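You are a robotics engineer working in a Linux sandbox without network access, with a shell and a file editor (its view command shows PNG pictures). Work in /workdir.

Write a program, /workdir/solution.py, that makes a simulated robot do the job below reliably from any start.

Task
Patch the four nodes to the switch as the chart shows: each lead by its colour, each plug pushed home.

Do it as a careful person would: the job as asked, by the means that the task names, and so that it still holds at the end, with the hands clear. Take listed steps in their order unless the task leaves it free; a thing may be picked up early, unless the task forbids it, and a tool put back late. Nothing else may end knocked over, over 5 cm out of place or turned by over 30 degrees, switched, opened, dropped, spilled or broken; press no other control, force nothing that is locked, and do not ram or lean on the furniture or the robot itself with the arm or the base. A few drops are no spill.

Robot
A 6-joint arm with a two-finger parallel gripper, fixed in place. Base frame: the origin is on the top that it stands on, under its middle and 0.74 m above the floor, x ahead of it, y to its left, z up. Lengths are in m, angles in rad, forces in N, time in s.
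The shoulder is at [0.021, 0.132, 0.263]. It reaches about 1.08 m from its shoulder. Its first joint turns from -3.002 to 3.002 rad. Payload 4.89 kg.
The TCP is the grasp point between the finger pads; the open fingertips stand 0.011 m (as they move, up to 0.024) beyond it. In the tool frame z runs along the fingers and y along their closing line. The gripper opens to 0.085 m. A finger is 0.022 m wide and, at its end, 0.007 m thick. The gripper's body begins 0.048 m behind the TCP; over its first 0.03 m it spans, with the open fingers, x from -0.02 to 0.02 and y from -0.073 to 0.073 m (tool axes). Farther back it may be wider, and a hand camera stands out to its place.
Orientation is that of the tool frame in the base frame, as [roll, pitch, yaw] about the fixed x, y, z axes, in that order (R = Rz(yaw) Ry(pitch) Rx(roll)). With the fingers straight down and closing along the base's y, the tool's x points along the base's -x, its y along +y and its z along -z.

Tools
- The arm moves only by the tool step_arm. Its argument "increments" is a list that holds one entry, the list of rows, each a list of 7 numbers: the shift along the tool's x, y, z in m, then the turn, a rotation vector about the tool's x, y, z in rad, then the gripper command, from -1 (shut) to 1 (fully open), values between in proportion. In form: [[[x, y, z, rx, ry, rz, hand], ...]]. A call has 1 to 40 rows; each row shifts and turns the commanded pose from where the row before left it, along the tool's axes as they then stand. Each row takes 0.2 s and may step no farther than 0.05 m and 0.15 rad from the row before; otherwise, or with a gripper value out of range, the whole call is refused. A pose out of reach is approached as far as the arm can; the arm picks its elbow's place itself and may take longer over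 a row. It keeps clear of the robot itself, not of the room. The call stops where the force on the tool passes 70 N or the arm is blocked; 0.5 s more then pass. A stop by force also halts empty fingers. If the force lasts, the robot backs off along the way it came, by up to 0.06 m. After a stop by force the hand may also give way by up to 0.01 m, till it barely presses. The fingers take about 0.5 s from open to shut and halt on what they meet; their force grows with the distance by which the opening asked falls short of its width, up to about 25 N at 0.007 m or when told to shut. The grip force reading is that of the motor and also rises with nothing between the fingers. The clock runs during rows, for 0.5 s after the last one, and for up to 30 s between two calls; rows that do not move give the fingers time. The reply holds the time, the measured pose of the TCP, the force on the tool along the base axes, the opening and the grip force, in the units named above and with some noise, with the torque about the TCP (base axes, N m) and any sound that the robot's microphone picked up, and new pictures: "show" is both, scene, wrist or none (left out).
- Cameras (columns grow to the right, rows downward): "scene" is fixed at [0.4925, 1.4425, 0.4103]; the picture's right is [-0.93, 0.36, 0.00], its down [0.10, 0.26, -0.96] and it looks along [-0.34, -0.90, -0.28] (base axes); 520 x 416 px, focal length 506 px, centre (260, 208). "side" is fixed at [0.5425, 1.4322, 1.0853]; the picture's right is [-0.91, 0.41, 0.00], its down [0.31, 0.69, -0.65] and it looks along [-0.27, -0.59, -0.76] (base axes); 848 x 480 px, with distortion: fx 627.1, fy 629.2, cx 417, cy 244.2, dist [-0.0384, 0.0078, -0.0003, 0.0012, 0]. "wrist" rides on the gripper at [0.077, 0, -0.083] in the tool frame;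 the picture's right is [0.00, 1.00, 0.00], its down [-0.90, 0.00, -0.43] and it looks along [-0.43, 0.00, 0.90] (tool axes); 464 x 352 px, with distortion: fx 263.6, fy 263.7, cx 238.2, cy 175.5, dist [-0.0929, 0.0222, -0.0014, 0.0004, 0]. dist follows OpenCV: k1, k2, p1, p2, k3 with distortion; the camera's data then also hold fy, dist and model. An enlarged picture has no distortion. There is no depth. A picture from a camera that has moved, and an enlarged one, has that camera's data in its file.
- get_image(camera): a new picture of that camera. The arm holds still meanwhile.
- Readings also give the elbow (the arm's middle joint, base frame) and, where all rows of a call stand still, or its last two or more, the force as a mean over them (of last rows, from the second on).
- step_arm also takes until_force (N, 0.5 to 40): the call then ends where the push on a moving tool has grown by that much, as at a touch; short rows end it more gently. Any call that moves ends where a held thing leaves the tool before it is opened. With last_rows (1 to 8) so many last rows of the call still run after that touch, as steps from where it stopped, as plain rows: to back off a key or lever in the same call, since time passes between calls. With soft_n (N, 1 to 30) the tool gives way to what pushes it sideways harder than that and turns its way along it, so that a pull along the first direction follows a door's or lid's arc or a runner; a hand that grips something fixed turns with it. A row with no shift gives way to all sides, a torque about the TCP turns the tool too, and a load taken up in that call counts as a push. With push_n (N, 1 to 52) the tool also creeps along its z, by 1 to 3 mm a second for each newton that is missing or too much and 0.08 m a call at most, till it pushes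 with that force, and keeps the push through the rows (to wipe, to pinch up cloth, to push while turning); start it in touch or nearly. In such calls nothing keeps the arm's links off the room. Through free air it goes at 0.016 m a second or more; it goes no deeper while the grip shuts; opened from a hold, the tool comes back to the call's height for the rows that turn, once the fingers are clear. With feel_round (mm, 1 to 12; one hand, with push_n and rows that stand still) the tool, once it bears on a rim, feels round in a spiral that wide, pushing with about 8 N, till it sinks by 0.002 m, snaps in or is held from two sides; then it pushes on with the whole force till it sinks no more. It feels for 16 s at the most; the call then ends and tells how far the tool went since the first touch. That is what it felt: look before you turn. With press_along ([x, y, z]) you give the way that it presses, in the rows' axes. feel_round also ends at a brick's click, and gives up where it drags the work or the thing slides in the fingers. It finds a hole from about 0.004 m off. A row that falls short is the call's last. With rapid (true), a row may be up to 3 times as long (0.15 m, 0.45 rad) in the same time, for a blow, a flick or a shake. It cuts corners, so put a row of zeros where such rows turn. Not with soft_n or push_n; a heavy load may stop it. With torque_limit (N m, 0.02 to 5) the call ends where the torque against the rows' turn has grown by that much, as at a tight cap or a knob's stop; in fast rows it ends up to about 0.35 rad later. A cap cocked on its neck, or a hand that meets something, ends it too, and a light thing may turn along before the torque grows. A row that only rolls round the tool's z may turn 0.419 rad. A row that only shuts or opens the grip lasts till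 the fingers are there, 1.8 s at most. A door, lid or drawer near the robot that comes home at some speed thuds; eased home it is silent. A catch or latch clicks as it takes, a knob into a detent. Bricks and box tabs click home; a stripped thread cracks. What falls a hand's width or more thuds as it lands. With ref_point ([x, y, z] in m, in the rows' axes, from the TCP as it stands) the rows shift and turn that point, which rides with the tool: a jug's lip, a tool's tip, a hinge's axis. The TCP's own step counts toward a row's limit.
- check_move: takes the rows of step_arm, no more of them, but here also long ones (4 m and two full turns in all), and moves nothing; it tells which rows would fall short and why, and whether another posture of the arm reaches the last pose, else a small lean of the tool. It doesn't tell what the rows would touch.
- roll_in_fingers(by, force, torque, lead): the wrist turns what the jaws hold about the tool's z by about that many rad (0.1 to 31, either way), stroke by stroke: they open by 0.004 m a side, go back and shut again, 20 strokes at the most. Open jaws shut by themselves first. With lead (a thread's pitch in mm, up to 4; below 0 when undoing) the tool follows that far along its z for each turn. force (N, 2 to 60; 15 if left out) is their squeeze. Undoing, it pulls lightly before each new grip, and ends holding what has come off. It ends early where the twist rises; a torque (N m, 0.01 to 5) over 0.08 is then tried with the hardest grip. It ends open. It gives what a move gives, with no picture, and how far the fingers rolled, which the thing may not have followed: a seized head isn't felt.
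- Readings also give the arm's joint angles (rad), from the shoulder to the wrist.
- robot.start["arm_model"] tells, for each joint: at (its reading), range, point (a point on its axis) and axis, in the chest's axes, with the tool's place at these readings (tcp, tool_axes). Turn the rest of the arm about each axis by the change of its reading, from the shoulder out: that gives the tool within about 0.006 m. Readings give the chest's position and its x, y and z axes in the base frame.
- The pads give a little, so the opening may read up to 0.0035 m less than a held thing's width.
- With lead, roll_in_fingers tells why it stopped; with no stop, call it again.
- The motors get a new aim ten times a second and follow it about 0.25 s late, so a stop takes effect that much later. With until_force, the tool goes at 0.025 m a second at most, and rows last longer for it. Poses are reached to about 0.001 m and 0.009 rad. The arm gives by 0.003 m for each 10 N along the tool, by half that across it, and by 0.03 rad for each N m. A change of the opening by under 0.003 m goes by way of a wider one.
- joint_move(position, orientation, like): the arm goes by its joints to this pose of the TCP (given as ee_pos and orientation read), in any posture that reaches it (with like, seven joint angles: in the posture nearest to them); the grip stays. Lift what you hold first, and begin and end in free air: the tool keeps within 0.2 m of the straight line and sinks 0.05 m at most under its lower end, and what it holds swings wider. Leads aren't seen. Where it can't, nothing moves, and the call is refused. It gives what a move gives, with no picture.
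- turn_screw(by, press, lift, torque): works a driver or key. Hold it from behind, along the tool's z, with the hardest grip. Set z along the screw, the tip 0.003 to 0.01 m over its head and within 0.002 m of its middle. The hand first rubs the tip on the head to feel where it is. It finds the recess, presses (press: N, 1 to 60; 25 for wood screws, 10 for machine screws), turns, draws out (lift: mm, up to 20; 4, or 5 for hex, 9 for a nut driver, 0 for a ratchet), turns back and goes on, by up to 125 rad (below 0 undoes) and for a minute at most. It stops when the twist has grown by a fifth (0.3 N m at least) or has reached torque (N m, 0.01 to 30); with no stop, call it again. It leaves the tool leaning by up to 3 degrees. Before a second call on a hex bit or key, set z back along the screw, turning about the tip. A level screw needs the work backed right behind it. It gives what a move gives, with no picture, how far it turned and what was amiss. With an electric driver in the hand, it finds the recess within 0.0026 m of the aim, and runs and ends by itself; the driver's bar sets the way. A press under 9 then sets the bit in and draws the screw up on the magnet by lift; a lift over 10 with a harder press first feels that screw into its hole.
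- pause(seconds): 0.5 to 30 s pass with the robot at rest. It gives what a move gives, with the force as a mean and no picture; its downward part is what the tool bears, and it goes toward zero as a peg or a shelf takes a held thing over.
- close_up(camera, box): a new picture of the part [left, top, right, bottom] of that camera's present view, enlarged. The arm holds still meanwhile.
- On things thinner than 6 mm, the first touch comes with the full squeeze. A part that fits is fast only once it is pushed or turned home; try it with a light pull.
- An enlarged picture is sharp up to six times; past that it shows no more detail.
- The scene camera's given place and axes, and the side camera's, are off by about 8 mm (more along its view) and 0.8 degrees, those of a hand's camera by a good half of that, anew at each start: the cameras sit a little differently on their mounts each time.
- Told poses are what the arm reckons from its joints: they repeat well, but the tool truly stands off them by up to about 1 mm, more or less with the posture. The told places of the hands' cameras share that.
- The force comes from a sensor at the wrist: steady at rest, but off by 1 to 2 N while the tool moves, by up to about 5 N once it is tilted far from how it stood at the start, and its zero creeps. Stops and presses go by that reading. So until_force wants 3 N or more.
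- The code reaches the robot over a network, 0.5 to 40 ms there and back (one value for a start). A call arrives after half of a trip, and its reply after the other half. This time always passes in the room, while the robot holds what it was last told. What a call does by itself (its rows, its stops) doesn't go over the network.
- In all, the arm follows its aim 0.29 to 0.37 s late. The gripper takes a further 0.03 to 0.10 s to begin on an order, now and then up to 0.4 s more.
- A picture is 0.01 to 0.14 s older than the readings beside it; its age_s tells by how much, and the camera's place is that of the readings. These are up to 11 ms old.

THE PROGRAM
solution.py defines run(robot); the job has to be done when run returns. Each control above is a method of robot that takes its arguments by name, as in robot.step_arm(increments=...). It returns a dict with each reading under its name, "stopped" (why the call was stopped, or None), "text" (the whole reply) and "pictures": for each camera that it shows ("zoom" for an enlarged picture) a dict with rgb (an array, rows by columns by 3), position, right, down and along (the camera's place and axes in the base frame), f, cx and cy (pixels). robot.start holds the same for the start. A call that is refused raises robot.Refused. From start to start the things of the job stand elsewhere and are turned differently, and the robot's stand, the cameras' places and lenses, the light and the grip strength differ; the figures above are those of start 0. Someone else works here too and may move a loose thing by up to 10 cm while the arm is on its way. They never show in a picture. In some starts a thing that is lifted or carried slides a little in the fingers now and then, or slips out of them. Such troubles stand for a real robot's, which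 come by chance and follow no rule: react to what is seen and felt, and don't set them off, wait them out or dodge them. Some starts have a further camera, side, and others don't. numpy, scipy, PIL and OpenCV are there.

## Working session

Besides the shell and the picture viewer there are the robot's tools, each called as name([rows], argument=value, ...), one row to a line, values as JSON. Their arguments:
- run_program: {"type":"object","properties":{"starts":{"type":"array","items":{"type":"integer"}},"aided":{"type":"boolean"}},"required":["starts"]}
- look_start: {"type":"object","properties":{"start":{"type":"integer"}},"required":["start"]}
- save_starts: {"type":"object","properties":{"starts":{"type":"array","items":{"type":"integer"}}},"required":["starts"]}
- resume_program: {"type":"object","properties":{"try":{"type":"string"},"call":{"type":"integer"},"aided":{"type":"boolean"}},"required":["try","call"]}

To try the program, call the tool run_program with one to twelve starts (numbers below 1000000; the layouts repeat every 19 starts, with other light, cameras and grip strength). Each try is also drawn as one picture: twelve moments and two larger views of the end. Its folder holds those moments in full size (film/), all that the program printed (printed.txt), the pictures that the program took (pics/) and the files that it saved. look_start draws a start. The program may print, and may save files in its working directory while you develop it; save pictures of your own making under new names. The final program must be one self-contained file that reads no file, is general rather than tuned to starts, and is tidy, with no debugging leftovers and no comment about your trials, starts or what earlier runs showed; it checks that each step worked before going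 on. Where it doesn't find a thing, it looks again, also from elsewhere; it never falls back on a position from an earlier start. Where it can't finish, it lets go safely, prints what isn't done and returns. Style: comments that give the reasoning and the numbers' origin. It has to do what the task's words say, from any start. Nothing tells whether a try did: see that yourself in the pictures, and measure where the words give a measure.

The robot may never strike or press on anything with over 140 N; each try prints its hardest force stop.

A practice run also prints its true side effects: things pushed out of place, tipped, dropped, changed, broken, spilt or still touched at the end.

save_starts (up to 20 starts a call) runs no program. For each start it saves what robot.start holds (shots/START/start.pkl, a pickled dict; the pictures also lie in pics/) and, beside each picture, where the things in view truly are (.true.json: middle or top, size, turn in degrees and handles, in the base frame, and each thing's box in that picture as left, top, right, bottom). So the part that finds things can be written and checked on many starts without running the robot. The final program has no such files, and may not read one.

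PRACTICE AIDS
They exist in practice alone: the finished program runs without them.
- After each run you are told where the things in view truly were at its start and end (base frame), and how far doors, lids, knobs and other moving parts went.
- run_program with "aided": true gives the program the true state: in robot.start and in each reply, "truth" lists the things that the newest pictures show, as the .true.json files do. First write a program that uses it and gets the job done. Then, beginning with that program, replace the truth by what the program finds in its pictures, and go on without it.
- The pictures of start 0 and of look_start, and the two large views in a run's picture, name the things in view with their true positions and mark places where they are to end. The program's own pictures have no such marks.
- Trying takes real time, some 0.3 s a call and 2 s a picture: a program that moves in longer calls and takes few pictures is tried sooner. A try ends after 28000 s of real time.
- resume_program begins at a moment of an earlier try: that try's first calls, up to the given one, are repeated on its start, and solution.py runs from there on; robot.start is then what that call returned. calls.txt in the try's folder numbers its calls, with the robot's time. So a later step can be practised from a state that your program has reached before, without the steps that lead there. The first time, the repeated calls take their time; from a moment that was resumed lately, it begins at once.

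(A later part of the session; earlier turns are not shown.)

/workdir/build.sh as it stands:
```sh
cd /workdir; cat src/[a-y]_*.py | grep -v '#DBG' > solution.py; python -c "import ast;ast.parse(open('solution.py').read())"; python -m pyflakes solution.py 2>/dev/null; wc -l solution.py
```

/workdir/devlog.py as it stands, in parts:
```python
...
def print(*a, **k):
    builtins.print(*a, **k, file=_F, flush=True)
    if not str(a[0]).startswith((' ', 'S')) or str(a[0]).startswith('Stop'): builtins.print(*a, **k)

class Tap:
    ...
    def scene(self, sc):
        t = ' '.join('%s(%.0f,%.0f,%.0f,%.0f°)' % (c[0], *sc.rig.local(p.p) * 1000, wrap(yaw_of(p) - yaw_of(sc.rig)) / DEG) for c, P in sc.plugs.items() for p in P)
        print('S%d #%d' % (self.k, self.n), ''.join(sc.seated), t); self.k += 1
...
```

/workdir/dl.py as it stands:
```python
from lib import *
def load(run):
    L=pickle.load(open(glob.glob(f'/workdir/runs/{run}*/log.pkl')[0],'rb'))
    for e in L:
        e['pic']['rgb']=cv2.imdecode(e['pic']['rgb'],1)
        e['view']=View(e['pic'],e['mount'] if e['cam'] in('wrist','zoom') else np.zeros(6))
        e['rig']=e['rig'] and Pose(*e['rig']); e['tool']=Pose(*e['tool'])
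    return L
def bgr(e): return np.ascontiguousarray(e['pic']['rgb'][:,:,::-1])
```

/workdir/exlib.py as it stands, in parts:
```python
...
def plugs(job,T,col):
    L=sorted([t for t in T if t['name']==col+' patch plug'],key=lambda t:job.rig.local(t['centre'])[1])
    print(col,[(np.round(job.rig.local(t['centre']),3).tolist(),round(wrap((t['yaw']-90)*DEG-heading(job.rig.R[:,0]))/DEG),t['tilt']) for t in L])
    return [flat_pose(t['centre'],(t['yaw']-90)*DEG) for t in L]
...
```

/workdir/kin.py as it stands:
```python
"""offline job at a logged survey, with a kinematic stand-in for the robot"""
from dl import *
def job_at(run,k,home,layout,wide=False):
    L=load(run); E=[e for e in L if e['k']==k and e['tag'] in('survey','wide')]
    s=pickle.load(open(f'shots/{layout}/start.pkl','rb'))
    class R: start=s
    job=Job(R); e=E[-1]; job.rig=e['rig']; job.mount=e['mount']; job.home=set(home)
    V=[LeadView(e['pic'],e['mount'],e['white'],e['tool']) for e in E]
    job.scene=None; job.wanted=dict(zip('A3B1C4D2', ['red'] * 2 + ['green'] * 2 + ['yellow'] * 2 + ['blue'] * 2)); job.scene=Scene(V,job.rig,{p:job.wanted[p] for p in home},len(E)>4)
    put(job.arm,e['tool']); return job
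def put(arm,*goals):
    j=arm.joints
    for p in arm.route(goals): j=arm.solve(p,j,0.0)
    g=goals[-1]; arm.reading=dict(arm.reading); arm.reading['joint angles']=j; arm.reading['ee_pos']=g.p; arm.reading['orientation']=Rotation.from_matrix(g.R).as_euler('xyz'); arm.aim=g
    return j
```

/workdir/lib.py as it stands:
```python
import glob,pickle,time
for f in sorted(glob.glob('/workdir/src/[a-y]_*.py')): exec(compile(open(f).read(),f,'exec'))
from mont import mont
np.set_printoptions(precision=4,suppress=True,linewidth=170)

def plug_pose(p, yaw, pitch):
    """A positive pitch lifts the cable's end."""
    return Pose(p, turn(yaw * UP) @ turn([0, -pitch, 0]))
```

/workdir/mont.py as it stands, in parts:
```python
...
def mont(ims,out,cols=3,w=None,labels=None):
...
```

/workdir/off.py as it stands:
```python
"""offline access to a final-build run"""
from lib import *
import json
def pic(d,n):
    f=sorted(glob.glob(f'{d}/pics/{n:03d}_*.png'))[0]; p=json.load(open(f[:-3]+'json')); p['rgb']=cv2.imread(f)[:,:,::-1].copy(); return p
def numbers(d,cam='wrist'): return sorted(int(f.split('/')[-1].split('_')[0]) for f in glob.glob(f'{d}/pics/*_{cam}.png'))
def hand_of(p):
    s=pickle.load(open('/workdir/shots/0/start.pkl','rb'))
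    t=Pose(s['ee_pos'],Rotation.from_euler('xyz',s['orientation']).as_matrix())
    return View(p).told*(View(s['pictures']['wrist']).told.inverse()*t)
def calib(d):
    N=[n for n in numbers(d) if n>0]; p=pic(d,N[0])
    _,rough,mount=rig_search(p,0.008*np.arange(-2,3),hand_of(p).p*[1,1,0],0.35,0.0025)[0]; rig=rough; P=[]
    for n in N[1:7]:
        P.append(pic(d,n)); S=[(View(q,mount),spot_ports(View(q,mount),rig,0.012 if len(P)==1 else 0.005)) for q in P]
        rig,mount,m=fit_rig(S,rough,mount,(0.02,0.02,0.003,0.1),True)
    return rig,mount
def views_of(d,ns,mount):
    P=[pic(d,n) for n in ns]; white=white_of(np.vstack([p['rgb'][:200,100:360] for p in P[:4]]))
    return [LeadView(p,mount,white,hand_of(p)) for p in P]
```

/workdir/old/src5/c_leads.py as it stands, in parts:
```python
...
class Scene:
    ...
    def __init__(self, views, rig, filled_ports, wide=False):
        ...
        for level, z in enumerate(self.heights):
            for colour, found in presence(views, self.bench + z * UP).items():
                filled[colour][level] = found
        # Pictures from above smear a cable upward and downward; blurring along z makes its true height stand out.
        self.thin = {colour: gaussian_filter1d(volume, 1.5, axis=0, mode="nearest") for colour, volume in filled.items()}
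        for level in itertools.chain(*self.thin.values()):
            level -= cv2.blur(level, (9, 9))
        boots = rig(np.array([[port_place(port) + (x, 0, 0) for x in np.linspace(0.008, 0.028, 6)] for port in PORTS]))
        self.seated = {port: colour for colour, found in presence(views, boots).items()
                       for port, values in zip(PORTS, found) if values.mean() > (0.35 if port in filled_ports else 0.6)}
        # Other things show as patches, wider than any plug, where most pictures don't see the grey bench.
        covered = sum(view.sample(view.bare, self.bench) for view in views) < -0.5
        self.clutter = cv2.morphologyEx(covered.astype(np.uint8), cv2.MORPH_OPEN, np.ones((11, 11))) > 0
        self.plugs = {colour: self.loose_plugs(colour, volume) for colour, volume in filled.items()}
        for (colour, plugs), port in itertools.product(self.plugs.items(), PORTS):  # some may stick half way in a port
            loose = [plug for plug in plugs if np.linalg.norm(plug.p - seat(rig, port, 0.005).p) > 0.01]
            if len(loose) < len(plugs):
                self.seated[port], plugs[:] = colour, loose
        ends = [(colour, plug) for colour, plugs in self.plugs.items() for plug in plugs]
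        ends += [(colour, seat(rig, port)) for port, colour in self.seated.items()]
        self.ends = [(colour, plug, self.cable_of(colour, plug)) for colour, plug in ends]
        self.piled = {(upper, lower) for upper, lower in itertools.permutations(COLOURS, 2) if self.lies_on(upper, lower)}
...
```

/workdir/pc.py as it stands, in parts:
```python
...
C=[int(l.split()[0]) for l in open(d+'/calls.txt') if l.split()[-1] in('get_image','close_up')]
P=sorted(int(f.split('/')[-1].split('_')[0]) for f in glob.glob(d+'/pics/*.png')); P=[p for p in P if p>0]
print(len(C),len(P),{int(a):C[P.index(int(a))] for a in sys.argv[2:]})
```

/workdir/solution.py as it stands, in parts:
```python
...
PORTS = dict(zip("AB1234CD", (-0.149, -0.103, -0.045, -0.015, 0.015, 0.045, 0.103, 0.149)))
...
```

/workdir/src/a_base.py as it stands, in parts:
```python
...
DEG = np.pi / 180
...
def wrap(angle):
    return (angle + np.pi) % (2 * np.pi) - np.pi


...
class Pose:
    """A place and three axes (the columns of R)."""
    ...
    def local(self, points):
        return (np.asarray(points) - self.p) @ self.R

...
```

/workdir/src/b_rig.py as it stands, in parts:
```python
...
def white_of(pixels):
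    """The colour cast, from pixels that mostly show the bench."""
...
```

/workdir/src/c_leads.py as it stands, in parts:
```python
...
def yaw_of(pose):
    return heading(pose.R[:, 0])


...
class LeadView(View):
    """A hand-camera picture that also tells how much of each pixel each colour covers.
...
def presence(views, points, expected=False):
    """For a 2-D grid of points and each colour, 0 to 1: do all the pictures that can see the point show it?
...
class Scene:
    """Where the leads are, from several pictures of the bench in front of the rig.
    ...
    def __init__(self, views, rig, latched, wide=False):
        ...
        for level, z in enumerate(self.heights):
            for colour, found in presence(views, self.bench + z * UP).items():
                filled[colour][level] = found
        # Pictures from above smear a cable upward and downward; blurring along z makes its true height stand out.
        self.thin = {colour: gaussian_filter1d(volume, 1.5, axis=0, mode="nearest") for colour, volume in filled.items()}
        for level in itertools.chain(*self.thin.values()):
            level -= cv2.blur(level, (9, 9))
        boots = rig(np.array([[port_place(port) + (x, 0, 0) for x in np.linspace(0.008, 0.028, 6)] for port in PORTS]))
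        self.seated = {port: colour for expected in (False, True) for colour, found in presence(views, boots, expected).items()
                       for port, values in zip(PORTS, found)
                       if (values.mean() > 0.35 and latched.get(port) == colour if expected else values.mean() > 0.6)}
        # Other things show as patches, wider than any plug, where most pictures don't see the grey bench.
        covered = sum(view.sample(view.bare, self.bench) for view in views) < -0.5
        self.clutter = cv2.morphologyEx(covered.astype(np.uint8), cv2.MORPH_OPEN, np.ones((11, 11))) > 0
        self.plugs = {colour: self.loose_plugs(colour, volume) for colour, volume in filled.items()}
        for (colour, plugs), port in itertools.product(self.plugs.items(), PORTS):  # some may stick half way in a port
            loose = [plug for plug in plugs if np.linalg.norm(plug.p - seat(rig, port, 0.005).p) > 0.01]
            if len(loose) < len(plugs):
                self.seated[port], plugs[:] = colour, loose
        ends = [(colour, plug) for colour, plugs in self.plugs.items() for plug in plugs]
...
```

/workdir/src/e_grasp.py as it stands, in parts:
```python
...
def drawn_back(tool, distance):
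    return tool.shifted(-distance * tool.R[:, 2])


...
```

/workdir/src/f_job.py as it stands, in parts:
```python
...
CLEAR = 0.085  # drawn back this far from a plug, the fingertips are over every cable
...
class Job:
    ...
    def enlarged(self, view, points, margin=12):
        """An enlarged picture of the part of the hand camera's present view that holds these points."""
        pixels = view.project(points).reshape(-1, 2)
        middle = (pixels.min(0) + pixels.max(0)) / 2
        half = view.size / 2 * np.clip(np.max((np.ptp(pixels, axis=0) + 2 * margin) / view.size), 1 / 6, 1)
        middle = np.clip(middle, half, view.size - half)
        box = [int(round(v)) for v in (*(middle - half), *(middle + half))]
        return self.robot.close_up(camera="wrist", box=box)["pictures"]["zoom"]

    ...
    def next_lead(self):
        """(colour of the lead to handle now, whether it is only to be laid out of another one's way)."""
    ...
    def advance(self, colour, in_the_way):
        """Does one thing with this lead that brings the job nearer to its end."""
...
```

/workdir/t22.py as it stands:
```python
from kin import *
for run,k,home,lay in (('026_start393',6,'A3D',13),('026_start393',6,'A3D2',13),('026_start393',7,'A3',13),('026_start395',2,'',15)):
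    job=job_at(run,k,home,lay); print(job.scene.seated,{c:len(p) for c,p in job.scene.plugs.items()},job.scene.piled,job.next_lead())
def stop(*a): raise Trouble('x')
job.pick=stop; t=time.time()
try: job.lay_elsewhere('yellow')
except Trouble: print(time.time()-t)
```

```bash
cd /workdir; python - <<'E'
def rep(a,b):
    global s
    assert s.count(a)==1,(s.count(a),a)
    s=s.replace(a,b)
p='src/c_leads.py'; s=open(p).read()
rep('''        self.seated = {port: colour for expected in (False, True) for colour, found in presence(views, boots, expected).items()
                       for port, values in zip(PORTS, found)
                       if (values.mean() > 0.35 and latched.get(port) == colour if expected else values.mean() > 0.6)}
''','''        self.seated = {port: colour for colour, found in presence(views, boots).items()
                       for port, values in zip(PORTS, found) if values.mean() > 0.6}
        still = presence(views, boots, expected=True)
        self.seated.update({port: latched[port] for i, port in enumerate(PORTS)
                            if port in latched and still[latched[port]][i].mean() > 0.35})
''')
open(p,'w').write(s)
E
python t22.py; sh build.sh; awk 'length>130' solution.py; cp solution.py old/final_028.py; md5sum solution.py
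```

```text
{'A': 'red', '3': 'red', 'D': 'blue'} {'red': 0, 'yellow': 2, 'green': 2, 'blue': 1} set() ('blue', False)
{'A': 'red', '3': 'red', 'D': 'blue'} {'red': 0, 'yellow': 2, 'green': 2, 'blue': 1} set() ('green', False)
{'A': 'red', '3': 'red', '2': 'blue', 'D': 'blue'} {'red': 0, 'yellow': 2, 'green': 2, 'blue': 0} {('blue', 'red')} ('blue', False)
{} {'red': 2, 'yellow': 2, 'green': 2, 'blue': 2} {('yellow', 'red')} ('yellow', True)
  lay yellow [ 66.1952 122.4749   6.    ] [240.   47.5   6. ] 7.3 True
8.165867805480957
1609 solution.py
34d2caf2f80e2df77c48f3ba691abfa7  solution.py
```

run_program(starts=[570,571,573,575,577,579,581,583,585,587])

```text
start 570: the program ran to its end; ended at 1092 s after 531 calls; force stops 0; side effects: none; picture: runs/028_start570/film.png
truly, at the start (base frame, m): red patch lead middle [0.309, 0.762, 0.003]; red patch plug middle [0.215, 0.759, 0.006], turned 78.0 degrees; red patch plug middle [0.224, 0.801, 0.007], turned 79.0 degrees; green patch lead middle [0.233, 0.6, 0.003]; green patch plug middle [0.141, 0.584, 0.006], turned 87.0 degrees; green patch plug middle [0.143, 0.627, 0.006], turned 87.0 degrees; yellow patch lead middle [0.219, 0.806, 0.003]; yellow patch plug middle [0.13, 0.776, 0.006], turned 95.0 degrees; yellow patch plug middle [0.126, 0.819, 0.006], turned 95.0 degrees; blue patch lead middle [0.238, 0.721, 0.003]; blue patch plug middle [0.162, 0.683, 0.006], turned 120.0 degrees; blue patch plug middle [0.14, 0.72, 0.006], turned 120.0 degrees
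truly, at the end (base frame, m): red patch lead middle [0.169, 0.667, 0.022]; red patch plug middle [0.088, 0.587, 0.042], turned 90.0 degrees; red patch plug middle [0.092, 0.75, 0.042], turned 86.0 degrees; green patch lead middle [0.177, 0.654, 0.022]; green patch plug middle [0.09, 0.633, 0.042], turned 89.0 degrees; green patch plug middle [0.091, 0.691, 0.042], turned 88.0 degrees; yellow patch lead middle [0.18, 0.809, 0.021]; yellow patch plug middle [0.092, 0.781, 0.042], turned 89.0 degrees; yellow patch plug middle [0.093, 0.839, 0.042], turned 89.0 degrees; blue patch lead middle [0.17, 0.795, 0.021]; blue patch plug middle [0.091, 0.722, 0.042], turned 92.0 degrees; blue patch plug middle [0.094, 0.884, 0.042], turned 87.0 degrees; patch rig middle [0.029, 0.737, 0.039], turned 89.0 degrees; yellow node module middle [0.177, 0.955, 0.03], turned 90.0 degrees; green node module middle [0.082, 0.955, 0.03], turned 90.0 degrees; patch chart middle [-0.11, 0.755, 0.13], turned 97.0 degrees
All four leads are patched and latched.

start 571: the program ran to its end; ended at 857 s after 445 calls; force stops 0; side effects: none; picture: runs/028_start571/film.png
truly, at the start (base frame, m): red patch lead middle [0.277, 0.787, 0.003]; red patch plug middle [0.185, 0.765, 0.006], turned 90.0 degrees; red patch plug middle [0.185, 0.808, 0.006], turned 90.0 degrees; green patch lead middle [0.301, 0.618, 0.003]; green patch plug middle [0.209, 0.599, 0.006], turned 89.0 degrees; green patch plug middle [0.21, 0.642, 0.006], turned 89.0 degrees; yellow patch lead middle [0.246, 0.877, 0.003]; yellow patch plug middle [0.156, 0.852, 0.006], turned 92.0 degrees; yellow patch plug middle [0.154, 0.895, 0.006], turned 92.0 degrees; blue patch lead middle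 [0.278, 0.682, 0.003]; blue patch plug middle [0.183, 0.683, 0.006], turned 75.0 degrees; blue patch plug middle [0.194, 0.725, 0.006], turned 75.0 degrees; patch chart middle [-0.105, 0.725, 0.13], turned 88.0 degrees; patch rig middle [0.038, 0.74, 0.04], turned 90.0 degrees; orange t-shirt middle [0.127, 0.393, 0.03], its own corners (two of the hem, then the upper outer ends) [[0.162, 0.382, 0.002], [0.152, 0.324, 0.002], [0.171, 0.361, 0.023], [0.092, 0.393, 0.002]], the middle of its top edge [0.093, 0.329, 0.002], 21% lying open; green node module middle [0.083, 0.955, 0.031], turned 90.0 degrees
truly, at the end (base frame, m): red patch lead middle [0.178, 0.671, 0.023]; red patch plug middle [0.099, 0.591, 0.042], turned 91.0 degrees; red patch plug middle [0.099, 0.754, 0.042], turned 87.0 degrees; green patch lead middle [0.188, 0.666, 0.022]; green patch plug middle [0.1, 0.637, 0.042], turned 90.0 degrees; green patch plug middle [0.1, 0.695, 0.042], turned 90.0 degrees; yellow patch lead middle [0.188, 0.814, 0.026]; yellow patch plug middle [0.1, 0.785, 0.042], turned 90.0 degrees; yellow patch plug middle [0.099, 0.843, 0.043], turned 89.0 degrees; blue patch lead middle [0.179, 0.807, 0.022]; blue patch plug middle [0.1, 0.726, 0.042], turned 93.0 degrees; blue patch plug middle [0.1, 0.888, 0.042], turned 87.0 degrees; patch rig middle [0.038, 0.74, 0.04], turned 90.0 degrees; yellow node module middle [0.178, 0.955, 0.031], turned 90.0 degrees; green node module middle [0.083, 0.955, 0.031], turned 90.0 degrees; orange node module middle [0.178, 0.997, 0.031], turned 90.0 degrees
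All four leads are patched and latched.

start 573: the program ran to its end; ended at 999 s after 518 calls; force stops 0; side effects: none; picture: runs/028_start573/film.png
truly, at the start (base frame, m): red patch lead middle [0.283, 0.789, 0.003]; red patch plug middle [0.191, 0.769, 0.006], turned 89.0 degrees; red patch plug middle [0.191, 0.812, 0.006], turned 89.0 degrees; green patch lead middle [0.255, 0.582, 0.003]; green patch plug middle [0.162, 0.583, 0.006], turned 77.0 degrees; green patch plug middle [0.172, 0.625, 0.006], turned 77.0 degrees; yellow patch lead middle [0.302, 0.886, 0.003]; yellow patch plug middle [0.212, 0.863, 0.006], turned 91.0 degrees; yellow patch plug middle [0.211, 0.906, 0.006], turned 91.0 degrees; blue patch lead middle [0.303, 0.708, 0.003]; blue patch plug middle [0.215, 0.673, 0.006], turned 98.0 degrees; blue patch plug middle [0.209, 0.716, 0.006], turned 98.0 degrees; patch chart middle [-0.1, 0.727, 0.13], turned 98.0 degrees; patch rig middle [0.049, 0.74, 0.04], turned 91.0 degrees; orange t-shirt middle [0.127, 0.393, 0.03], its own corners (two of the hem, then the upper outer ends) [[0.162, 0.382, 0.002], [0.152, 0.324, 0.002], [0.171, 0.361, 0.023], [0.092, 0.393, 0.002]], the middle of its top edge [0.093, 0.33, 0.002], 21% lying open
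truly, at the end (base frame, m): red patch lead middle [0.19, 0.674, 0.021]; red patch plug middle [0.113, 0.593, 0.042], turned 92.0 degrees; red patch plug middle [0.11, 0.755, 0.042], turned 88.0 degrees; green patch lead middle [0.199, 0.667, 0.022]; green patch plug middle [0.112, 0.638, 0.042], turned 91.0 degrees; green patch plug middle [0.111, 0.696, 0.042], turned 91.0 degrees; yellow patch lead middle [0.198, 0.817, 0.024]; yellow patch plug middle [0.11, 0.786, 0.042], turned 91.0 degrees; yellow patch plug middle [0.109, 0.844, 0.042], turned 91.0 degrees; blue patch lead middle [0.19, 0.81, 0.024]; blue patch plug middle [0.111, 0.727, 0.042], turned 95.0 degrees; blue patch plug middle [0.108, 0.89, 0.042], turned 90.0 degrees; patch rig middle [0.049, 0.74, 0.04], turned 91.0 degrees; yellow node module middle [0.178, 0.955, 0.031], turned 90.0 degrees; green node module middle [0.083, 0.955, 0.031], turned 90.0 degrees; power module middle [0.278, 0.955, 0.026], turned 90.0 degrees
All four leads are patched and latched.

start 575: the program ran to its end; ended at 795 s after 412 calls; force stops 0; side effects: none; picture: runs/028_start575/film.png
truly, at the start (base frame, m): red patch lead middle [0.669, -0.243, 0.003]; red patch plug middle [0.697, -0.332, 0.006], turned -176.0 degrees; red patch plug middle [0.654, -0.335, 0.006], turned -176.0 degrees; green patch lead middle [0.867, -0.23, 0.003]; green patch plug middle [0.86, -0.324, 0.006], turned 163.0 degrees; green patch plug middle [0.819, -0.311, 0.006], turned 163.0 degrees; yellow patch lead middle [0.551, -0.239, 0.003]; yellow patch plug middle [0.603, -0.317, 0.006], turned -160.0 degrees; yellow patch plug middle [0.562, -0.332, 0.006], turned -160.0 degrees; blue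 patch lead middle [0.759, -0.22, 0.003]; blue patch plug middle [0.778, -0.312, 0.006], turned 178.0 degrees; blue patch plug middle [0.735, -0.311, 0.006], turned 178.0 degrees; grey relay middle [0.453, -0.222, 0.023], turned -180.0 degrees; power module middle [0.495, -0.222, 0.026], turned 180.0 degrees; orange node module middle [0.453, -0.322, 0.031], turned -180.0 degrees; yellow node module middle [0.495, -0.322, 0.031], turned -180.0 degrees
truly, at the end (base frame, m): red patch lead middle [0.785, -0.305, 0.022]; red patch plug middle [0.861, -0.387, 0.042], turned 179.0 degrees; red patch plug middle [0.698, -0.38, 0.042], turned 175.0 degrees; green patch lead middle [0.79, -0.295, 0.022]; green patch plug middle [0.815, -0.384, 0.042], turned 178.0 degrees; green patch plug middle [0.757, -0.382, 0.042], turned 178.0 degrees; yellow patch lead middle [0.643, -0.29, 0.023]; yellow patch plug middle [0.667, -0.378, 0.042], turned 177.0 degrees; yellow patch plug middle [0.609, -0.376, 0.042], turned 178.0 degrees; blue patch lead middle [0.649, -0.297, 0.023]; blue patch plug middle [0.727, -0.381, 0.042], turned -180.0 degrees; blue patch plug middle [0.564, -0.373, 0.042], turned 175.0 degrees; patch rig middle [0.71, -0.442, 0.04], turned 177.0 degrees; yellow node module middle [0.495, -0.322, 0.031], turned -180.0 degrees; green node module middle [0.495, -0.417, 0.031], turned -180.0 degrees; power module middle [0.495, -0.222, 0.026], turned 180.0 degrees
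All four leads are patched and latched.

start 577: the program ran to its end; ended at 821 s after 437 calls; force stops 0; side effects: none; picture: runs/028_start577/film.png
truly, at the start (base frame, m): red patch lead middle [0.283, 0.798, 0.003]; red patch plug middle [0.193, 0.77, 0.006], turned 94.0 degrees; red patch plug middle [0.19, 0.813, 0.006], turned 94.0 degrees; green patch lead middle [0.3, 0.613, 0.003]; green patch plug middle [0.212, 0.582, 0.006], turned 96.0 degrees; green patch plug middle [0.207, 0.625, 0.006], turned 96.0 degrees; yellow patch lead middle [0.257, 0.871, 0.003]; yellow patch plug middle [0.165, 0.855, 0.006], turned 87.0 degrees; yellow patch plug middle [0.168, 0.898, 0.006], turned 87.0 degrees; blue patch lead middle [0.271, 0.687, 0.003]; blue patch plug middle [0.177, 0.684, 0.006], turned 78.0 degrees; blue patch plug middle [0.186, 0.727, 0.006], turned 78.0 degrees; orange t-shirt middle [0.127, 0.393, 0.03], its own corners (two of the hem, then the upper outer ends) [[0.162, 0.382, 0.002], [0.152, 0.324, 0.002], [0.171, 0.361, 0.023], [0.092, 0.393, 0.002]], the middle of its top edge [0.093, 0.329, 0.002], 21% lying open
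truly, at the end (base frame, m): red patch lead middle [0.178, 0.671, 0.023]; red patch plug middle [0.099, 0.591, 0.042], turned 91.0 degrees; red patch plug middle [0.1, 0.754, 0.042], turned 87.0 degrees; green patch lead middle [0.188, 0.665, 0.022]; green patch plug middle [0.1, 0.637, 0.042], turned 90.0 degrees; green patch plug middle [0.1, 0.695, 0.042], turned 90.0 degrees; yellow patch lead middle [0.188, 0.815, 0.024]; yellow patch plug middle [0.1, 0.785, 0.042], turned 90.0 degrees; yellow patch plug middle [0.1, 0.843, 0.042], turned 90.0 degrees; blue patch lead middle [0.179, 0.808, 0.022]; blue patch plug middle [0.1, 0.726, 0.042], turned 93.0 degrees; blue patch plug middle [0.1, 0.888, 0.042], turned 88.0 degrees; patch rig middle [0.038, 0.74, 0.04], turned 90.0 degrees; yellow node module middle [0.178, 0.955, 0.031], turned 90.0 degrees; green node module middle [0.083, 0.955, 0.031], turned 90.0 degrees; patch chart middle [-0.098, 0.76, 0.13], turned 91.0 degrees
All four leads are patched and latched.

start 579: the program ran to its end; ended at 2059 s after 995 calls; force stops 0; side effects: none; picture: runs/028_start579/film.png
truly, at the start (base frame, m): red patch lead middle [0.262, 0.765, 0.003]; red patch plug middle [0.168, 0.762, 0.006], turned 79.0 degrees; red patch plug middle [0.176, 0.804, 0.006], turned 79.0 degrees; green patch lead middle [0.226, 0.62, 0.003]; green patch plug middle [0.135, 0.599, 0.006], turned 90.0 degrees; green patch plug middle [0.135, 0.642, 0.006], turned 90.0 degrees; yellow patch lead middle [0.28, 0.859, 0.003]; yellow patch plug middle [0.187, 0.849, 0.006], turned 83.0 degrees; yellow patch plug middle [0.192, 0.892, 0.006], turned 83.0 degrees; blue patch lead middle [0.313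, 0.687, 0.003]; blue patch plug middle [0.222, 0.663, 0.006], turned 92.0 degrees; blue patch plug middle [0.221, 0.706, 0.006], turned 92.0 degrees; orange t-shirt middle [0.127, 0.393, 0.03], its own corners (two of the hem, then the upper outer ends) [[0.162, 0.382, 0.002], [0.152, 0.324, 0.002], [0.171, 0.361, 0.023], [0.092, 0.393, 0.002]], the middle of its top edge [0.093, 0.329, 0.002], 21% lying open
truly, at the end (base frame, m): red patch lead middle [0.178, 0.67, 0.02]; red patch plug middle [0.1, 0.591, 0.042], turned 91.0 degrees; red patch plug middle [0.1, 0.754, 0.042], turned 87.0 degrees; green patch lead middle [0.187, 0.665, 0.021]; green patch plug middle [0.1, 0.637, 0.042], turned 90.0 degrees; green patch plug middle [0.1, 0.695, 0.042], turned 90.0 degrees; yellow patch lead middle [0.189, 0.814, 0.028]; yellow patch plug middle [0.102, 0.785, 0.041], turned 91.0 degrees; yellow patch plug middle [0.099, 0.843, 0.042], turned 90.0 degrees; blue patch lead middle [0.17, 0.775, 0.021]; blue patch plug middle [0.1, 0.726, 0.042], turned 92.0 degrees; blue patch plug middle [0.179, 0.814, 0.007], turned 39.0 degrees; orange t-shirt middle [0.127, 0.393, 0.03], its own corners (two of the hem, then the upper outer ends) [[0.162, 0.382, 0.002], [0.152, 0.324, 0.002], [0.171, 0.361, 0.023], [0.092, 0.393, 0.002]], the middle of its top edge [0.093, 0.329, 0.002], 21% lying open; patch rig middle [0.038, 0.74, 0.04], turned 90.0 degrees; patch chart middle [-0.108, 0.758, 0.13], turned 87.0 degrees; yellow node module middle [0.178, 0.955, 0.031], turned 90.0 degrees
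the blue plug didn't lie flat; looking again
the fingers met something beside the blue plug; looking again
the fingers met something beside the blue plug; looking again
the fingers met something beside the blue plug; looking again
the blue lead can't be taken anywhere; looking again
no free blue plug shows; looking again
the blue lead can't be taken anywhere; looking again
the blue plug isn't where it was; looking again
the blue plug isn't where it was; looking again
the fingers met something beside the blue plug; looking again
the blue plug isn't where it was; looking again
the blue plug isn't where it was; looking again
the fingers met something beside the blue plug; looking again
the blue plug isn't where it was; looking again
the blue plug isn't where it was; looking again
the fingers met something beside the blue plug; looking again
the blue plug isn't where it was; looking again
the blue plug isn't where it was; looking again
the blue lead can't be taken anywhere; looking again
the blue plug isn't where it was; looking again
the blue plug isn't where it was; looking again
the blue lead can't be taken anywhere; looking again
the blue plug isn't where it was; looking again
the blue plug isn't where it was; looking again
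the blue lead can't be taken anywhere; looking again
the blue plug isn't where it was; looking again
the blue plug isn't where it was; looking again
the fingers met something beside the blue plug; looking again
the blue lead can't be taken anywhere; looking again
Not patched: D

start 581: the program ran to its end; ended at 888 s after 489 calls; force stops 0; side effects: none; picture: runs/028_start581/film.png
truly, at the start (base frame, m): red patch lead middle [0.286, 0.777, 0.003]; red patch plug middle [0.195, 0.758, 0.006], turned 89.0 degrees; red patch plug middle [0.195, 0.801, 0.006], turned 87.0 degrees; green patch lead middle [0.325, 0.622, 0.003]; green patch plug middle [0.233, 0.601, 0.006], turned 90.0 degrees; green patch plug middle [0.233, 0.644, 0.006], turned 90.0 degrees; yellow patch lead middle [0.315, 0.844, 0.019]; yellow patch plug middle [0.226, 0.858, 0.009], turned -7.0 degrees; yellow patch plug middle [0.238, 0.892, 0.007], turned 150.0 degrees; blue patch lead middle [0.252, 0.676, 0.003]; blue patch plug middle [0.158, 0.661, 0.006], turned 84.0 degrees; blue patch plug middle [0.163, 0.704, 0.006], turned 84.0 degrees; orange t-shirt middle [0.127, 0.393, 0.03], its own corners (two of the hem, then the upper outer ends) [[0.162, 0.382, 0.002], [0.152, 0.324, 0.002], [0.171, 0.361, 0.023], [0.092, 0.393, 0.002]], the middle of its top edge [0.093, 0.33, 0.002], 21% lying open; patch rig middle [0.038, 0.737, 0.04], turned 91.0 degrees; patch chart middle [-0.106, 0.742, 0.13], turned 88.0 degrees
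truly, at the end (base frame, m): red patch lead middle [0.18, 0.671, 0.025]; red patch plug middle [0.101, 0.59, 0.042], turned 91.0 degrees; red patch plug middle [0.099, 0.752, 0.042], turned 88.0 degrees; green patch lead middle [0.189, 0.665, 0.024]; green patch plug middle [0.101, 0.635, 0.042], turned 91.0 degrees; green patch plug middle [0.1, 0.693, 0.042], turned 91.0 degrees; yellow patch lead middle [0.185, 0.815, 0.025]; yellow patch plug middle [0.098, 0.783, 0.043], turned 90.0 degrees; yellow patch plug middle [0.097, 0.841, 0.042], turned 91.0 degrees; blue patch lead middle [0.177, 0.807, 0.022]; blue patch plug middle [0.099, 0.724, 0.042], turned 93.0 degrees; blue patch plug middle [0.097, 0.886, 0.042], turned 88.0 degrees; patch rig middle [0.038, 0.737, 0.04], turned 91.0 degrees; yellow node module middle [0.178, 0.955, 0.031], turned 90.0 degrees; green node module middle [0.083, 0.955, 0.031], turned 90.0 degrees; patch chart middle [-0.106, 0.742, 0.13], turned 88.0 degrees
the yellow plug didn't lie flat; looking again
the yellow plug didn't lie flat; looking again
All four leads are patched and latched.

start 583: the program ran to its end; ended at 902 s after 450 calls; force stops 0; side effects: none; picture: runs/028_start583/film.png
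truly, at the start (base frame, m): red patch lead middle [0.245, 0.788, 0.003]; red patch plug middle [0.155, 0.76, 0.006], turned 93.0 degrees; red patch plug middle [0.152, 0.803, 0.006], turned 93.0 degrees; green patch lead middle [0.332, 0.618, 0.003]; green patch plug middle [0.242, 0.592, 0.006], turned 94.0 degrees; green patch plug middle [0.24, 0.635, 0.006], turned 94.0 degrees; yellow patch lead middle [0.344, 0.816, 0.003]; yellow patch plug middle [0.255, 0.79, 0.007], turned 92.0 degrees; yellow patch plug middle [0.252, 0.833, 0.006], turned 93.0 degrees; blue patch lead middle [0.249, 0.684, 0.003]; blue patch plug middle [0.156, 0.67, 0.006], turned 85.0 degrees; blue patch plug middle [0.16, 0.713, 0.006], turned 85.0 degrees
truly, at the end (base frame, m): red patch lead middle [0.188, 0.673, 0.021]; red patch plug middle [0.108, 0.593, 0.042], turned 90.0 degrees; red patch plug middle [0.111, 0.756, 0.042], turned 87.0 degrees; green patch lead middle [0.198, 0.667, 0.022]; green patch plug middle [0.11, 0.639, 0.042], turned 90.0 degrees; green patch plug middle [0.11, 0.697, 0.042], turned 89.0 degrees; yellow patch lead middle [0.198, 0.815, 0.024]; yellow patch plug middle [0.11, 0.787, 0.042], turned 89.0 degrees; yellow patch plug middle [0.11, 0.845, 0.043], turned 90.0 degrees; blue patch lead middle [0.19, 0.809, 0.023]; blue patch plug middle [0.11, 0.728, 0.042], turned 92.0 degrees; blue patch plug middle [0.111, 0.89, 0.042], turned 88.0 degrees; patch rig middle [0.048, 0.742, 0.04], turned 89.0 degrees; yellow node module middle [0.178, 0.955, 0.031], turned 90.0 degrees; green node module middle [0.083, 0.955, 0.031], turned 90.0 degrees; patch chart middle [-0.082, 0.736, 0.13], turned 87.0 degrees
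All four leads are patched and latched.

start 585: the program ran to its end; ended at 891 s after 448 calls; force stops 0; side effects: none; picture: runs/028_start585/film.png
truly, at the start (base frame, m): red patch lead middle [0.231, 0.783, 0.003]; red patch plug middle [0.143, 0.754, 0.006], turned 95.0 degrees; red patch plug middle [0.137, 0.795, 0.006], turned 92.0 degrees; green patch lead middle [0.312, 0.61, 0.003]; green patch plug middle [0.219, 0.6, 0.006], turned 83.0 degrees; green patch plug middle [0.224, 0.643, 0.006], turned 83.0 degrees; yellow patch lead middle [0.241, 0.834, 0.004]; yellow patch plug middle [0.153, 0.862, 0.006], turned 60.0 degrees; yellow patch plug middle [0.163, 0.88, 0.006], turned 73.0 degrees; blue patch lead middle [0.308, 0.759, 0.004]; blue patch plug middle [0.217, 0.737, 0.006], turned 90.0 degrees; blue patch plug middle [0.216, 0.779, 0.007], turned 90.0 degrees; orange t-shirt middle [0.127, 0.393, 0.03], its own corners (two of the hem, then the upper outer ends) [[0.162, 0.382, 0.002], [0.152, 0.324, 0.002], [0.171, 0.361, 0.023], [0.092, 0.393, 0.002]], the middle of its top edge [0.093, 0.33, 0.002], 21% lying open
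truly, at the end (base frame, m): red patch lead middle [0.179, 0.671, 0.021]; red patch plug middle [0.1, 0.591, 0.042], turned 91.0 degrees; red patch plug middle [0.101, 0.754, 0.042], turned 86.0 degrees; green patch lead middle [0.187, 0.666, 0.022]; green patch plug middle [0.099, 0.637, 0.042], turned 91.0 degrees; green patch plug middle [0.099, 0.695, 0.042], turned 90.0 degrees; yellow patch lead middle [0.189, 0.816, 0.025]; yellow patch plug middle [0.1, 0.785, 0.043], turned 90.0 degrees; yellow patch plug middle [0.101, 0.843, 0.042], turned 91.0 degrees; blue patch lead middle [0.18, 0.806, 0.024]; blue patch plug middle [0.1, 0.726, 0.042], turned 92.0 degrees; blue patch plug middle [0.1, 0.888, 0.042], turned 87.0 degrees; patch rig middle [0.038, 0.74, 0.04], turned 90.0 degrees; yellow node module middle [0.178, 0.955, 0.031], turned 90.0 degrees; green node module middle [0.083, 0.955, 0.031], turned 90.0 degrees; orange node module middle [0.178, 0.997, 0.031], turned 90.0 degrees
All four leads are patched and latched.

start 587: the program ran to its end; ended at 869 s after 456 calls; force stops 1, the hardest at 70 N; side effects: none; picture: runs/028_start587/film.png
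truly, at the start (base frame, m): red patch lead middle [0.23, 0.759, 0.003]; red patch plug middle [0.136, 0.758, 0.006], turned 77.0 degrees; red patch plug middle [0.146, 0.8, 0.006], turned 77.0 degrees; green patch lead middle [0.247, 0.633, 0.003]; green patch plug middle [0.166, 0.587, 0.006], turned 107.0 degrees; green patch plug middle [0.153, 0.628, 0.006], turned 107.0 degrees; yellow patch lead middle [0.307, 0.847, 0.003]; yellow patch plug middle [0.213, 0.844, 0.006], turned 79.0 degrees; yellow patch plug middle [0.222, 0.886, 0.006], turned 79.0 degrees; blue patch lead middle [0.32, 0.693, 0.003]; blue patch plug middle [0.228, 0.67, 0.006], turned 93.0 degrees; blue patch plug middle [0.228, 0.712, 0.006], turned 90.0 degrees
truly, at the end (base frame, m): red patch lead middle [0.176, 0.668, 0.021]; red patch plug middle [0.094, 0.591, 0.042], turned 89.0 degrees; red patch plug middle [0.1, 0.754, 0.042], turned 86.0 degrees; green patch lead middle [0.184, 0.662, 0.023]; green patch plug middle [0.095, 0.637, 0.042], turned 88.0 degrees; green patch plug middle [0.098, 0.695, 0.042], turned 88.0 degrees; yellow patch lead middle [0.19, 0.811, 0.024]; yellow patch plug middle [0.102, 0.785, 0.042], turned 88.0 degrees; yellow patch plug middle [0.103, 0.842, 0.042], turned 88.0 degrees; blue patch lead middle [0.182, 0.805, 0.023]; blue patch plug middle [0.099, 0.726, 0.042], turned 91.0 degrees; blue patch plug middle [0.105, 0.888, 0.042], turned 87.0 degrees; patch rig middle [0.038, 0.742, 0.039], turned 88.0 degrees; yellow node module middle [0.177, 0.955, 0.03], turned 90.0 degrees; green node module middle [0.082, 0.955, 0.03], turned 90.0 degrees; patch chart middle [-0.102, 0.729, 0.13], turned 89.0 degrees
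the yellow plug didn't lie flat; looking again
All four leads are patched and latched.
```

```bash
cd /workdir; cat > t18.py <<'E'
from off import *
import sys
d=glob.glob(f'runs/{sys.argv[1]}*')[0]; rig,mount=calib(d); top=int(sys.argv[2]); low=int(sys.argv[3]) if len(sys.argv)>3 else 20
N=[n for n in numbers(d) if low<n<top and np.linalg.norm(rig.local(hand_of(pic(d,n)).p)-(0.06,0.04,0.19))<0.02]
mont([pic(d,n)['rgb'][:260,:,::-1].copy() for n in N],'v/m.png',4,400,[str(n) for n in N]); print(N)
E
python t18.py 028_start579 640
```

```text
[32, 58, 90, 142, 191, 221, 251, 296, 317, 337, 357, 374, 397, 414, 434, 448, 463, 478, 506, 531, 579, 627]
```

View /workdir/v/m.png

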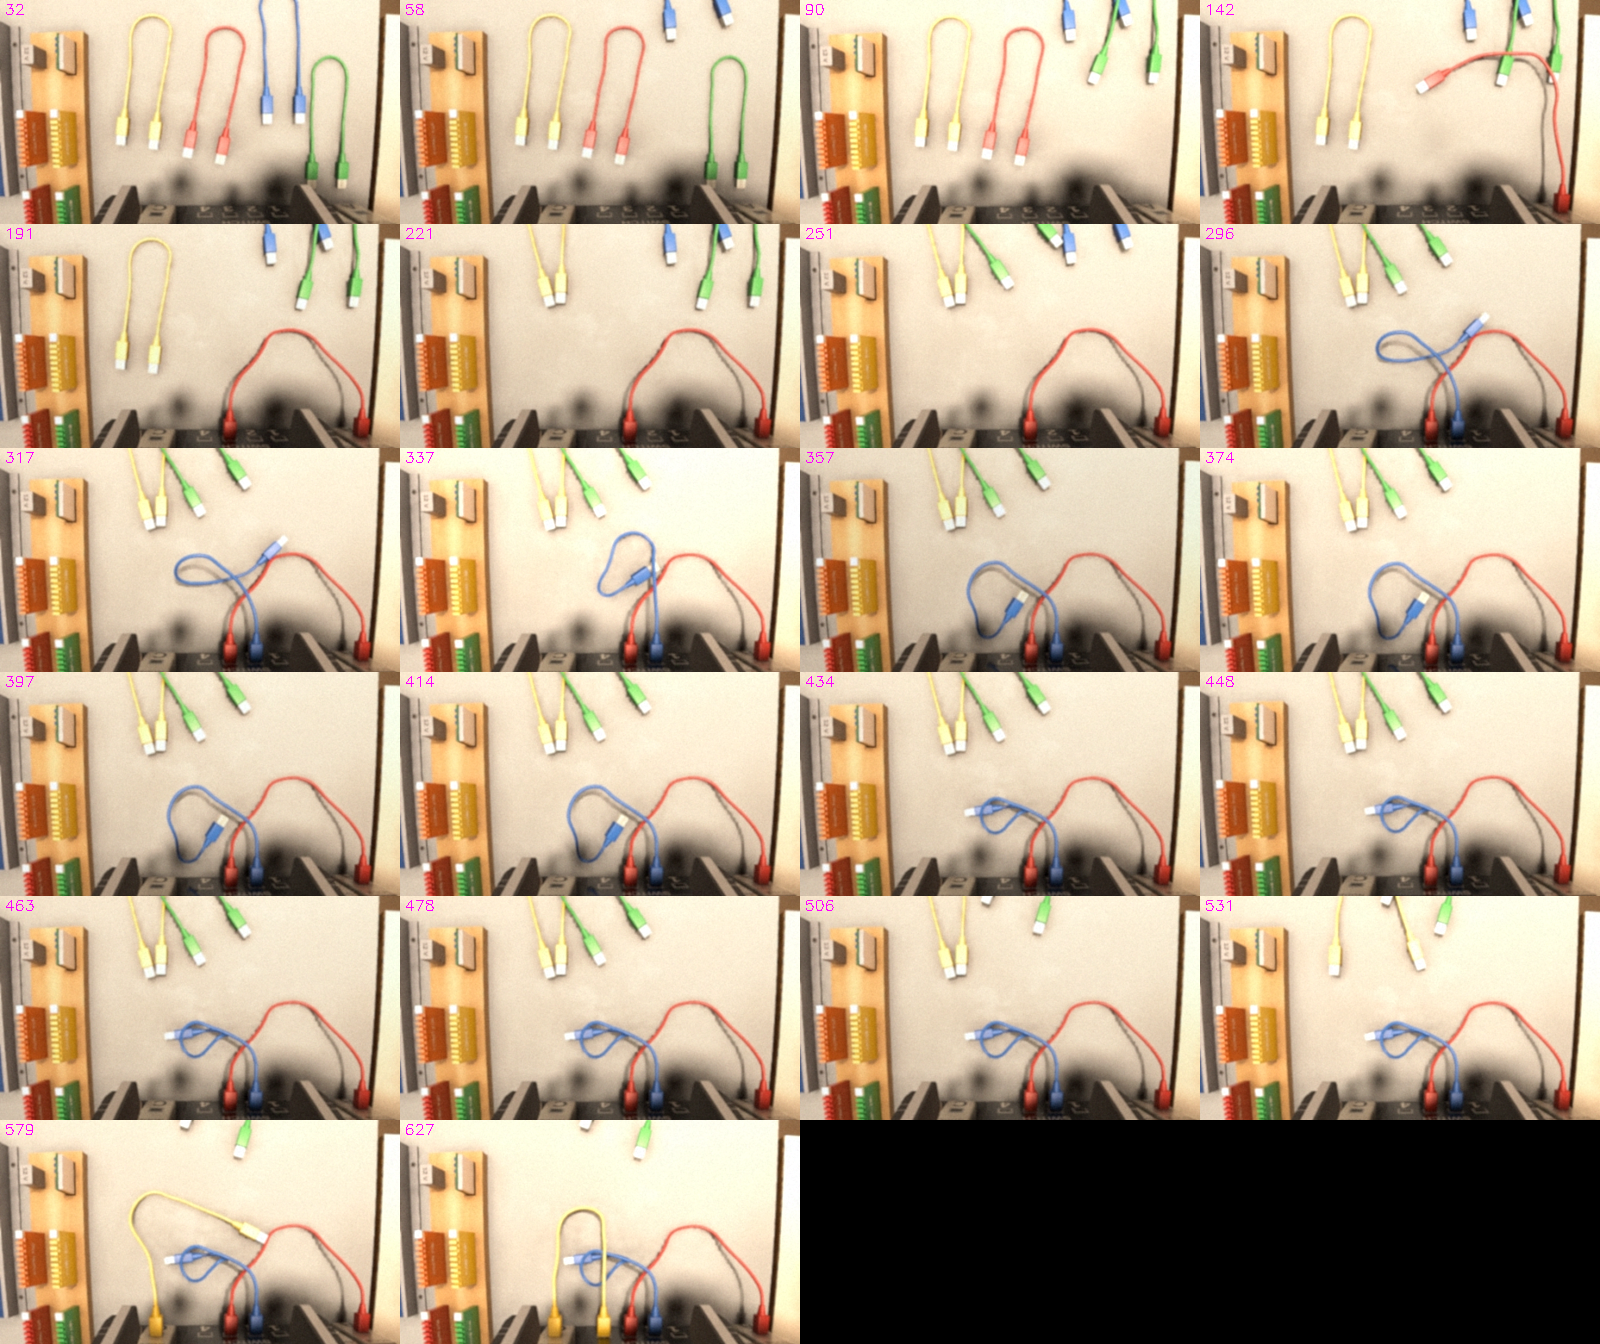

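```bash
cd /workdir; cat >> kin.py <<'E'
import off
def job_off(run,last,home,layout):
    d=glob.glob(f'runs/{run}*')[0]; rig,mount=off.calib(d); N=[n for n in off.numbers(d) if n<=last][-4:]
    s=pickle.load(open(f'shots/{layout}/start.pkl','rb'))
    class R: start=s
    job=Job(R); job.rig=Pose(rig.p,rig.R); job.mount=mount; job.home=set(home)
    job.wanted=dict(zip('A3B1C4D2', ['red'] * 2 + ['green'] * 2 + ['yellow'] * 2 + ['blue'] * 2))
    P=[off.pic(d,n) for n in N]; white=white_of(np.vstack([p['rgb'][:200,100:360] for p in P]))
    job.scene=Scene([LeadView(p,mount,white,off.hand_of(p)) for p in P],job.rig,{p:job.wanted[p] for p in home})
    h=off.hand_of(P[-1]); put(job.arm,Pose(h.p,h.R)); return job
def dry(job):
    def pick(c,plug,g): put(job.arm,drawn_back(g.tool,CLEAR),g.tool); job.hold=g.hold; print('\npick',job.rig.local(plug.p)*1000,round(g.cost,1))
    def carry(*W):
        print('\ncarry',[(job.rig.local(w.p)*1000).round().tolist() for w in W]); put(job.arm,*[w*job.hold for w in W])
    job.pick,job.carry,job.insert,job.let_go=pick,carry,lambda *a:0,lambda:0
    sc=job.scene; print(' '.join('%s(%.0f,%.0f,%.0f,%.0f°)' % (c[0], *sc.rig.local(p.p) * 1000, wrap(yaw_of(p) - yaw_of(sc.rig)) / DEG) for c, P in sc.plugs.items() for p in P),sc.piled)
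E
cat > t22.py <<'E'
from kin import *
job=job_off('028_start579',251,'A3',9); dry(job); job.laid['blue']=[np.zeros(3)]; job.laid['green']=[np.zeros(3)]*2
print(job.next_lead()); job.advance('blue',False)
for last,laid in ((296,1),(317,1),(337,2)):
    job=job_off('028_start579',last,'A32',9); dry(job); job.laid['blue']=[np.zeros(3)]*laid
    if last==317: job.askew['blue']=job.scene.plugs['blue'][0].p
    job.advance('blue',False)
E
python t22.py; grep -n -i -B3 -A3 "force" runs/028_start587/calls.txt | head -20
```

```text
y(190,101,10,-3°) y(185,122,6,17°) g(205,53,6,35°) g(257,-8,6,42°) b(240,-36,6,9°) {('green', 'yellow')}
('blue', False)
  lay blue [240.3792 -36.1334   6.    ] [ 240.  -102.5    6. ] 5.4 True

pick [240.3792 -36.1334   6.    ] 0.8

carry [[265.0, -32.0, 10.0]]
  heights [290, 290, 290]
carry [[265.0, -32.0, 290.0], [240.0, 7.0, 290.0], [240.0, -42.0, 290.0], [240.0, -103.0, 40.0]]
y(185,122,6,17°) y(190,102,9,-3°) g(235,6,6,36°) g(200,63,6,31°) b(133,-40,9,134°) {('green', 'yellow'), ('blue', 'red')}
  lay blue [133.2011 -40.4524   9.3363] [60. 65.  6.] 2.3 False

pick [133.2011 -40.4524   9.3363] 2.3
  heights [70, 70]
carry [[133.0, -40.0, 70.0], [60.0, 65.0, 70.0], [60.0, 65.0, 40.0]]
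y(185,122,6,17°) y(190,102,9,-3°) g(235,7,6,36°) g(200,63,6,31°) b(134,-40,10,133°) {('green', 'yellow'), ('blue', 'red')}
  lay blue [133.7717 -39.9071   9.6068] [60. 65.  6.] 8.8 True

pick [133.7717 -39.9071   9.6068] 4.8

carry [[117.0, -22.0, 14.0]]
  heights [70, 70]
carry [[117.0, -22.0, 70.0], [60.0, 65.0, 70.0], [60.0, 65.0, 40.0]]
y(190,101,11,-3°) y(185,121,6,17°) g(235,6,6,36°) g(200,63,6,31°) b(102,-2,6,123°) {('green', 'yellow'), ('blue', 'red')}
  lay blue [102.0802  -1.6317   6.    ] [60. 65.  6.] 6.2 True

pick [102.0802  -1.6317   6.    ] 2.2

carry [[88.0, 19.0, 10.0]]
  heights [70, 70]
carry [[88.0, 19.0, 70.0], [60.0, 65.0, 70.0], [60.0, 65.0, 40.0]]
```

```bash
cd /workdir; python - <<'E'
s=open('kin.py').read()
s=s.replace("def job_off(run,last,home,layout):","def job_off(run,last,home,layout,count=4):").replace("if n<=last][-4:]","if n<=last][-count:]")
s=s.replace("for p in P]))\n","for p in P[:4]]))\n").replace("{p:job.wanted[p] for p in home})\n    h=","{p:job.wanted[p] for p in home},count>4)\n    h=")
open('kin.py','w').write(s)
E
cat > t22.py <<'E'
from kin import *
d='runs/028_start579'; rig,mount=off.calib(d)
print([(n,(rig.local(off.hand_of(off.pic(d,n)).p)*1000).round().tolist()) for n in off.numbers(d) if 240<n<290])
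N=[n for n in off.numbers(d) if 251<n<262]
job=job_off('028_start579',N[2],'A3',9,7); dry(job); job.laid['blue']=[np.zeros(3)]; job.laid['green']=[np.zeros(3)]*2
print(job.next_lead()); job.advance('blue',False)
E
python t22.py; tail -5 runs/028_start587/calls.txt; ls runs/028_start587
```

```text
[(245, [61.0, -90.0, 189.0]), (247, [180.0, -31.0, 190.0]), (249, [180.0, 89.0, 190.0]), (251, [60.0, 40.0, 191.0]), (254, [280.0, -99.0, 75.0]), (266, [53.0, -15.0, 64.0])]
452 865.8 s get_image
453 867.2 s step_arm
454 867.2 s get_image
455 868.6 s step_arm
456 868.6 s get_image
calls.txt
film
film.png
pics
printed.txt
solution.pyTraceback (most recent call last):
  File "/workdir/t22.py", line 5, in <module>
    job=job_off('028_start579',N[2],'A3',9,7); dry(job); job.laid['blue']=[np.zeros(3)]; job.laid['green']=[np.zeros(3)]*2
                               ~^^^
IndexError: list index out of range
```

```bash
cd /workdir; cat > t22.py <<'E'
from kin import *
d='runs/028_start587'; rig,mount=off.calib(d)
C=[l.split() for l in open(d+'/calls.txt')]
G=[int(c[0]) for c in C if c[-1] in('get_image','close_up')]
P=sorted(int(f.split('/')[-1].split('_')[0]) for f in glob.glob(d+'/pics/*.png')); P=[p for p in P if p>0]
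prev=0
for n in off.numbers(d):
    if n<25: continue
    p=(rig.local(off.hand_of(off.pic(d,n)).p)*1000).round().astype(int)
    if p[2]<150: print(n,G[P.index(n)],p,end='; ')
E
python t22.py; python t18.py 028_start587 999
```

```text
36 30 [119 -25  76]; 62 51 [ 103 -144   76]; 87 72 [68 13 75]; 97 81 [  55 -150   62]; 132 113 [128 -35  75]; 142 122 [52 15 62]; 178 155 [143 103  75]; 201 176 [260  44  75]; 211 185 [ 53 147  62]; 248 220 [236  27  75]; 270 241 [86 75 75]; 280 250 [ 52 -17  62]; 315 284 [ 211 -171   76]; 326 293 [  56 -106   64]; 358 324 [181   7  73]; 367 333 [ 51 -47  61]; 396 361 [209  89  75]; 414 378 [199 125  74]; 423 387 [53 44 62]; 453 416 [142 147  73]; 463 425 [ 53 102  61]; [32, 58, 83, 128, 174, 197, 244, 267, 312, 354, 393, 410, 450, 494]
```

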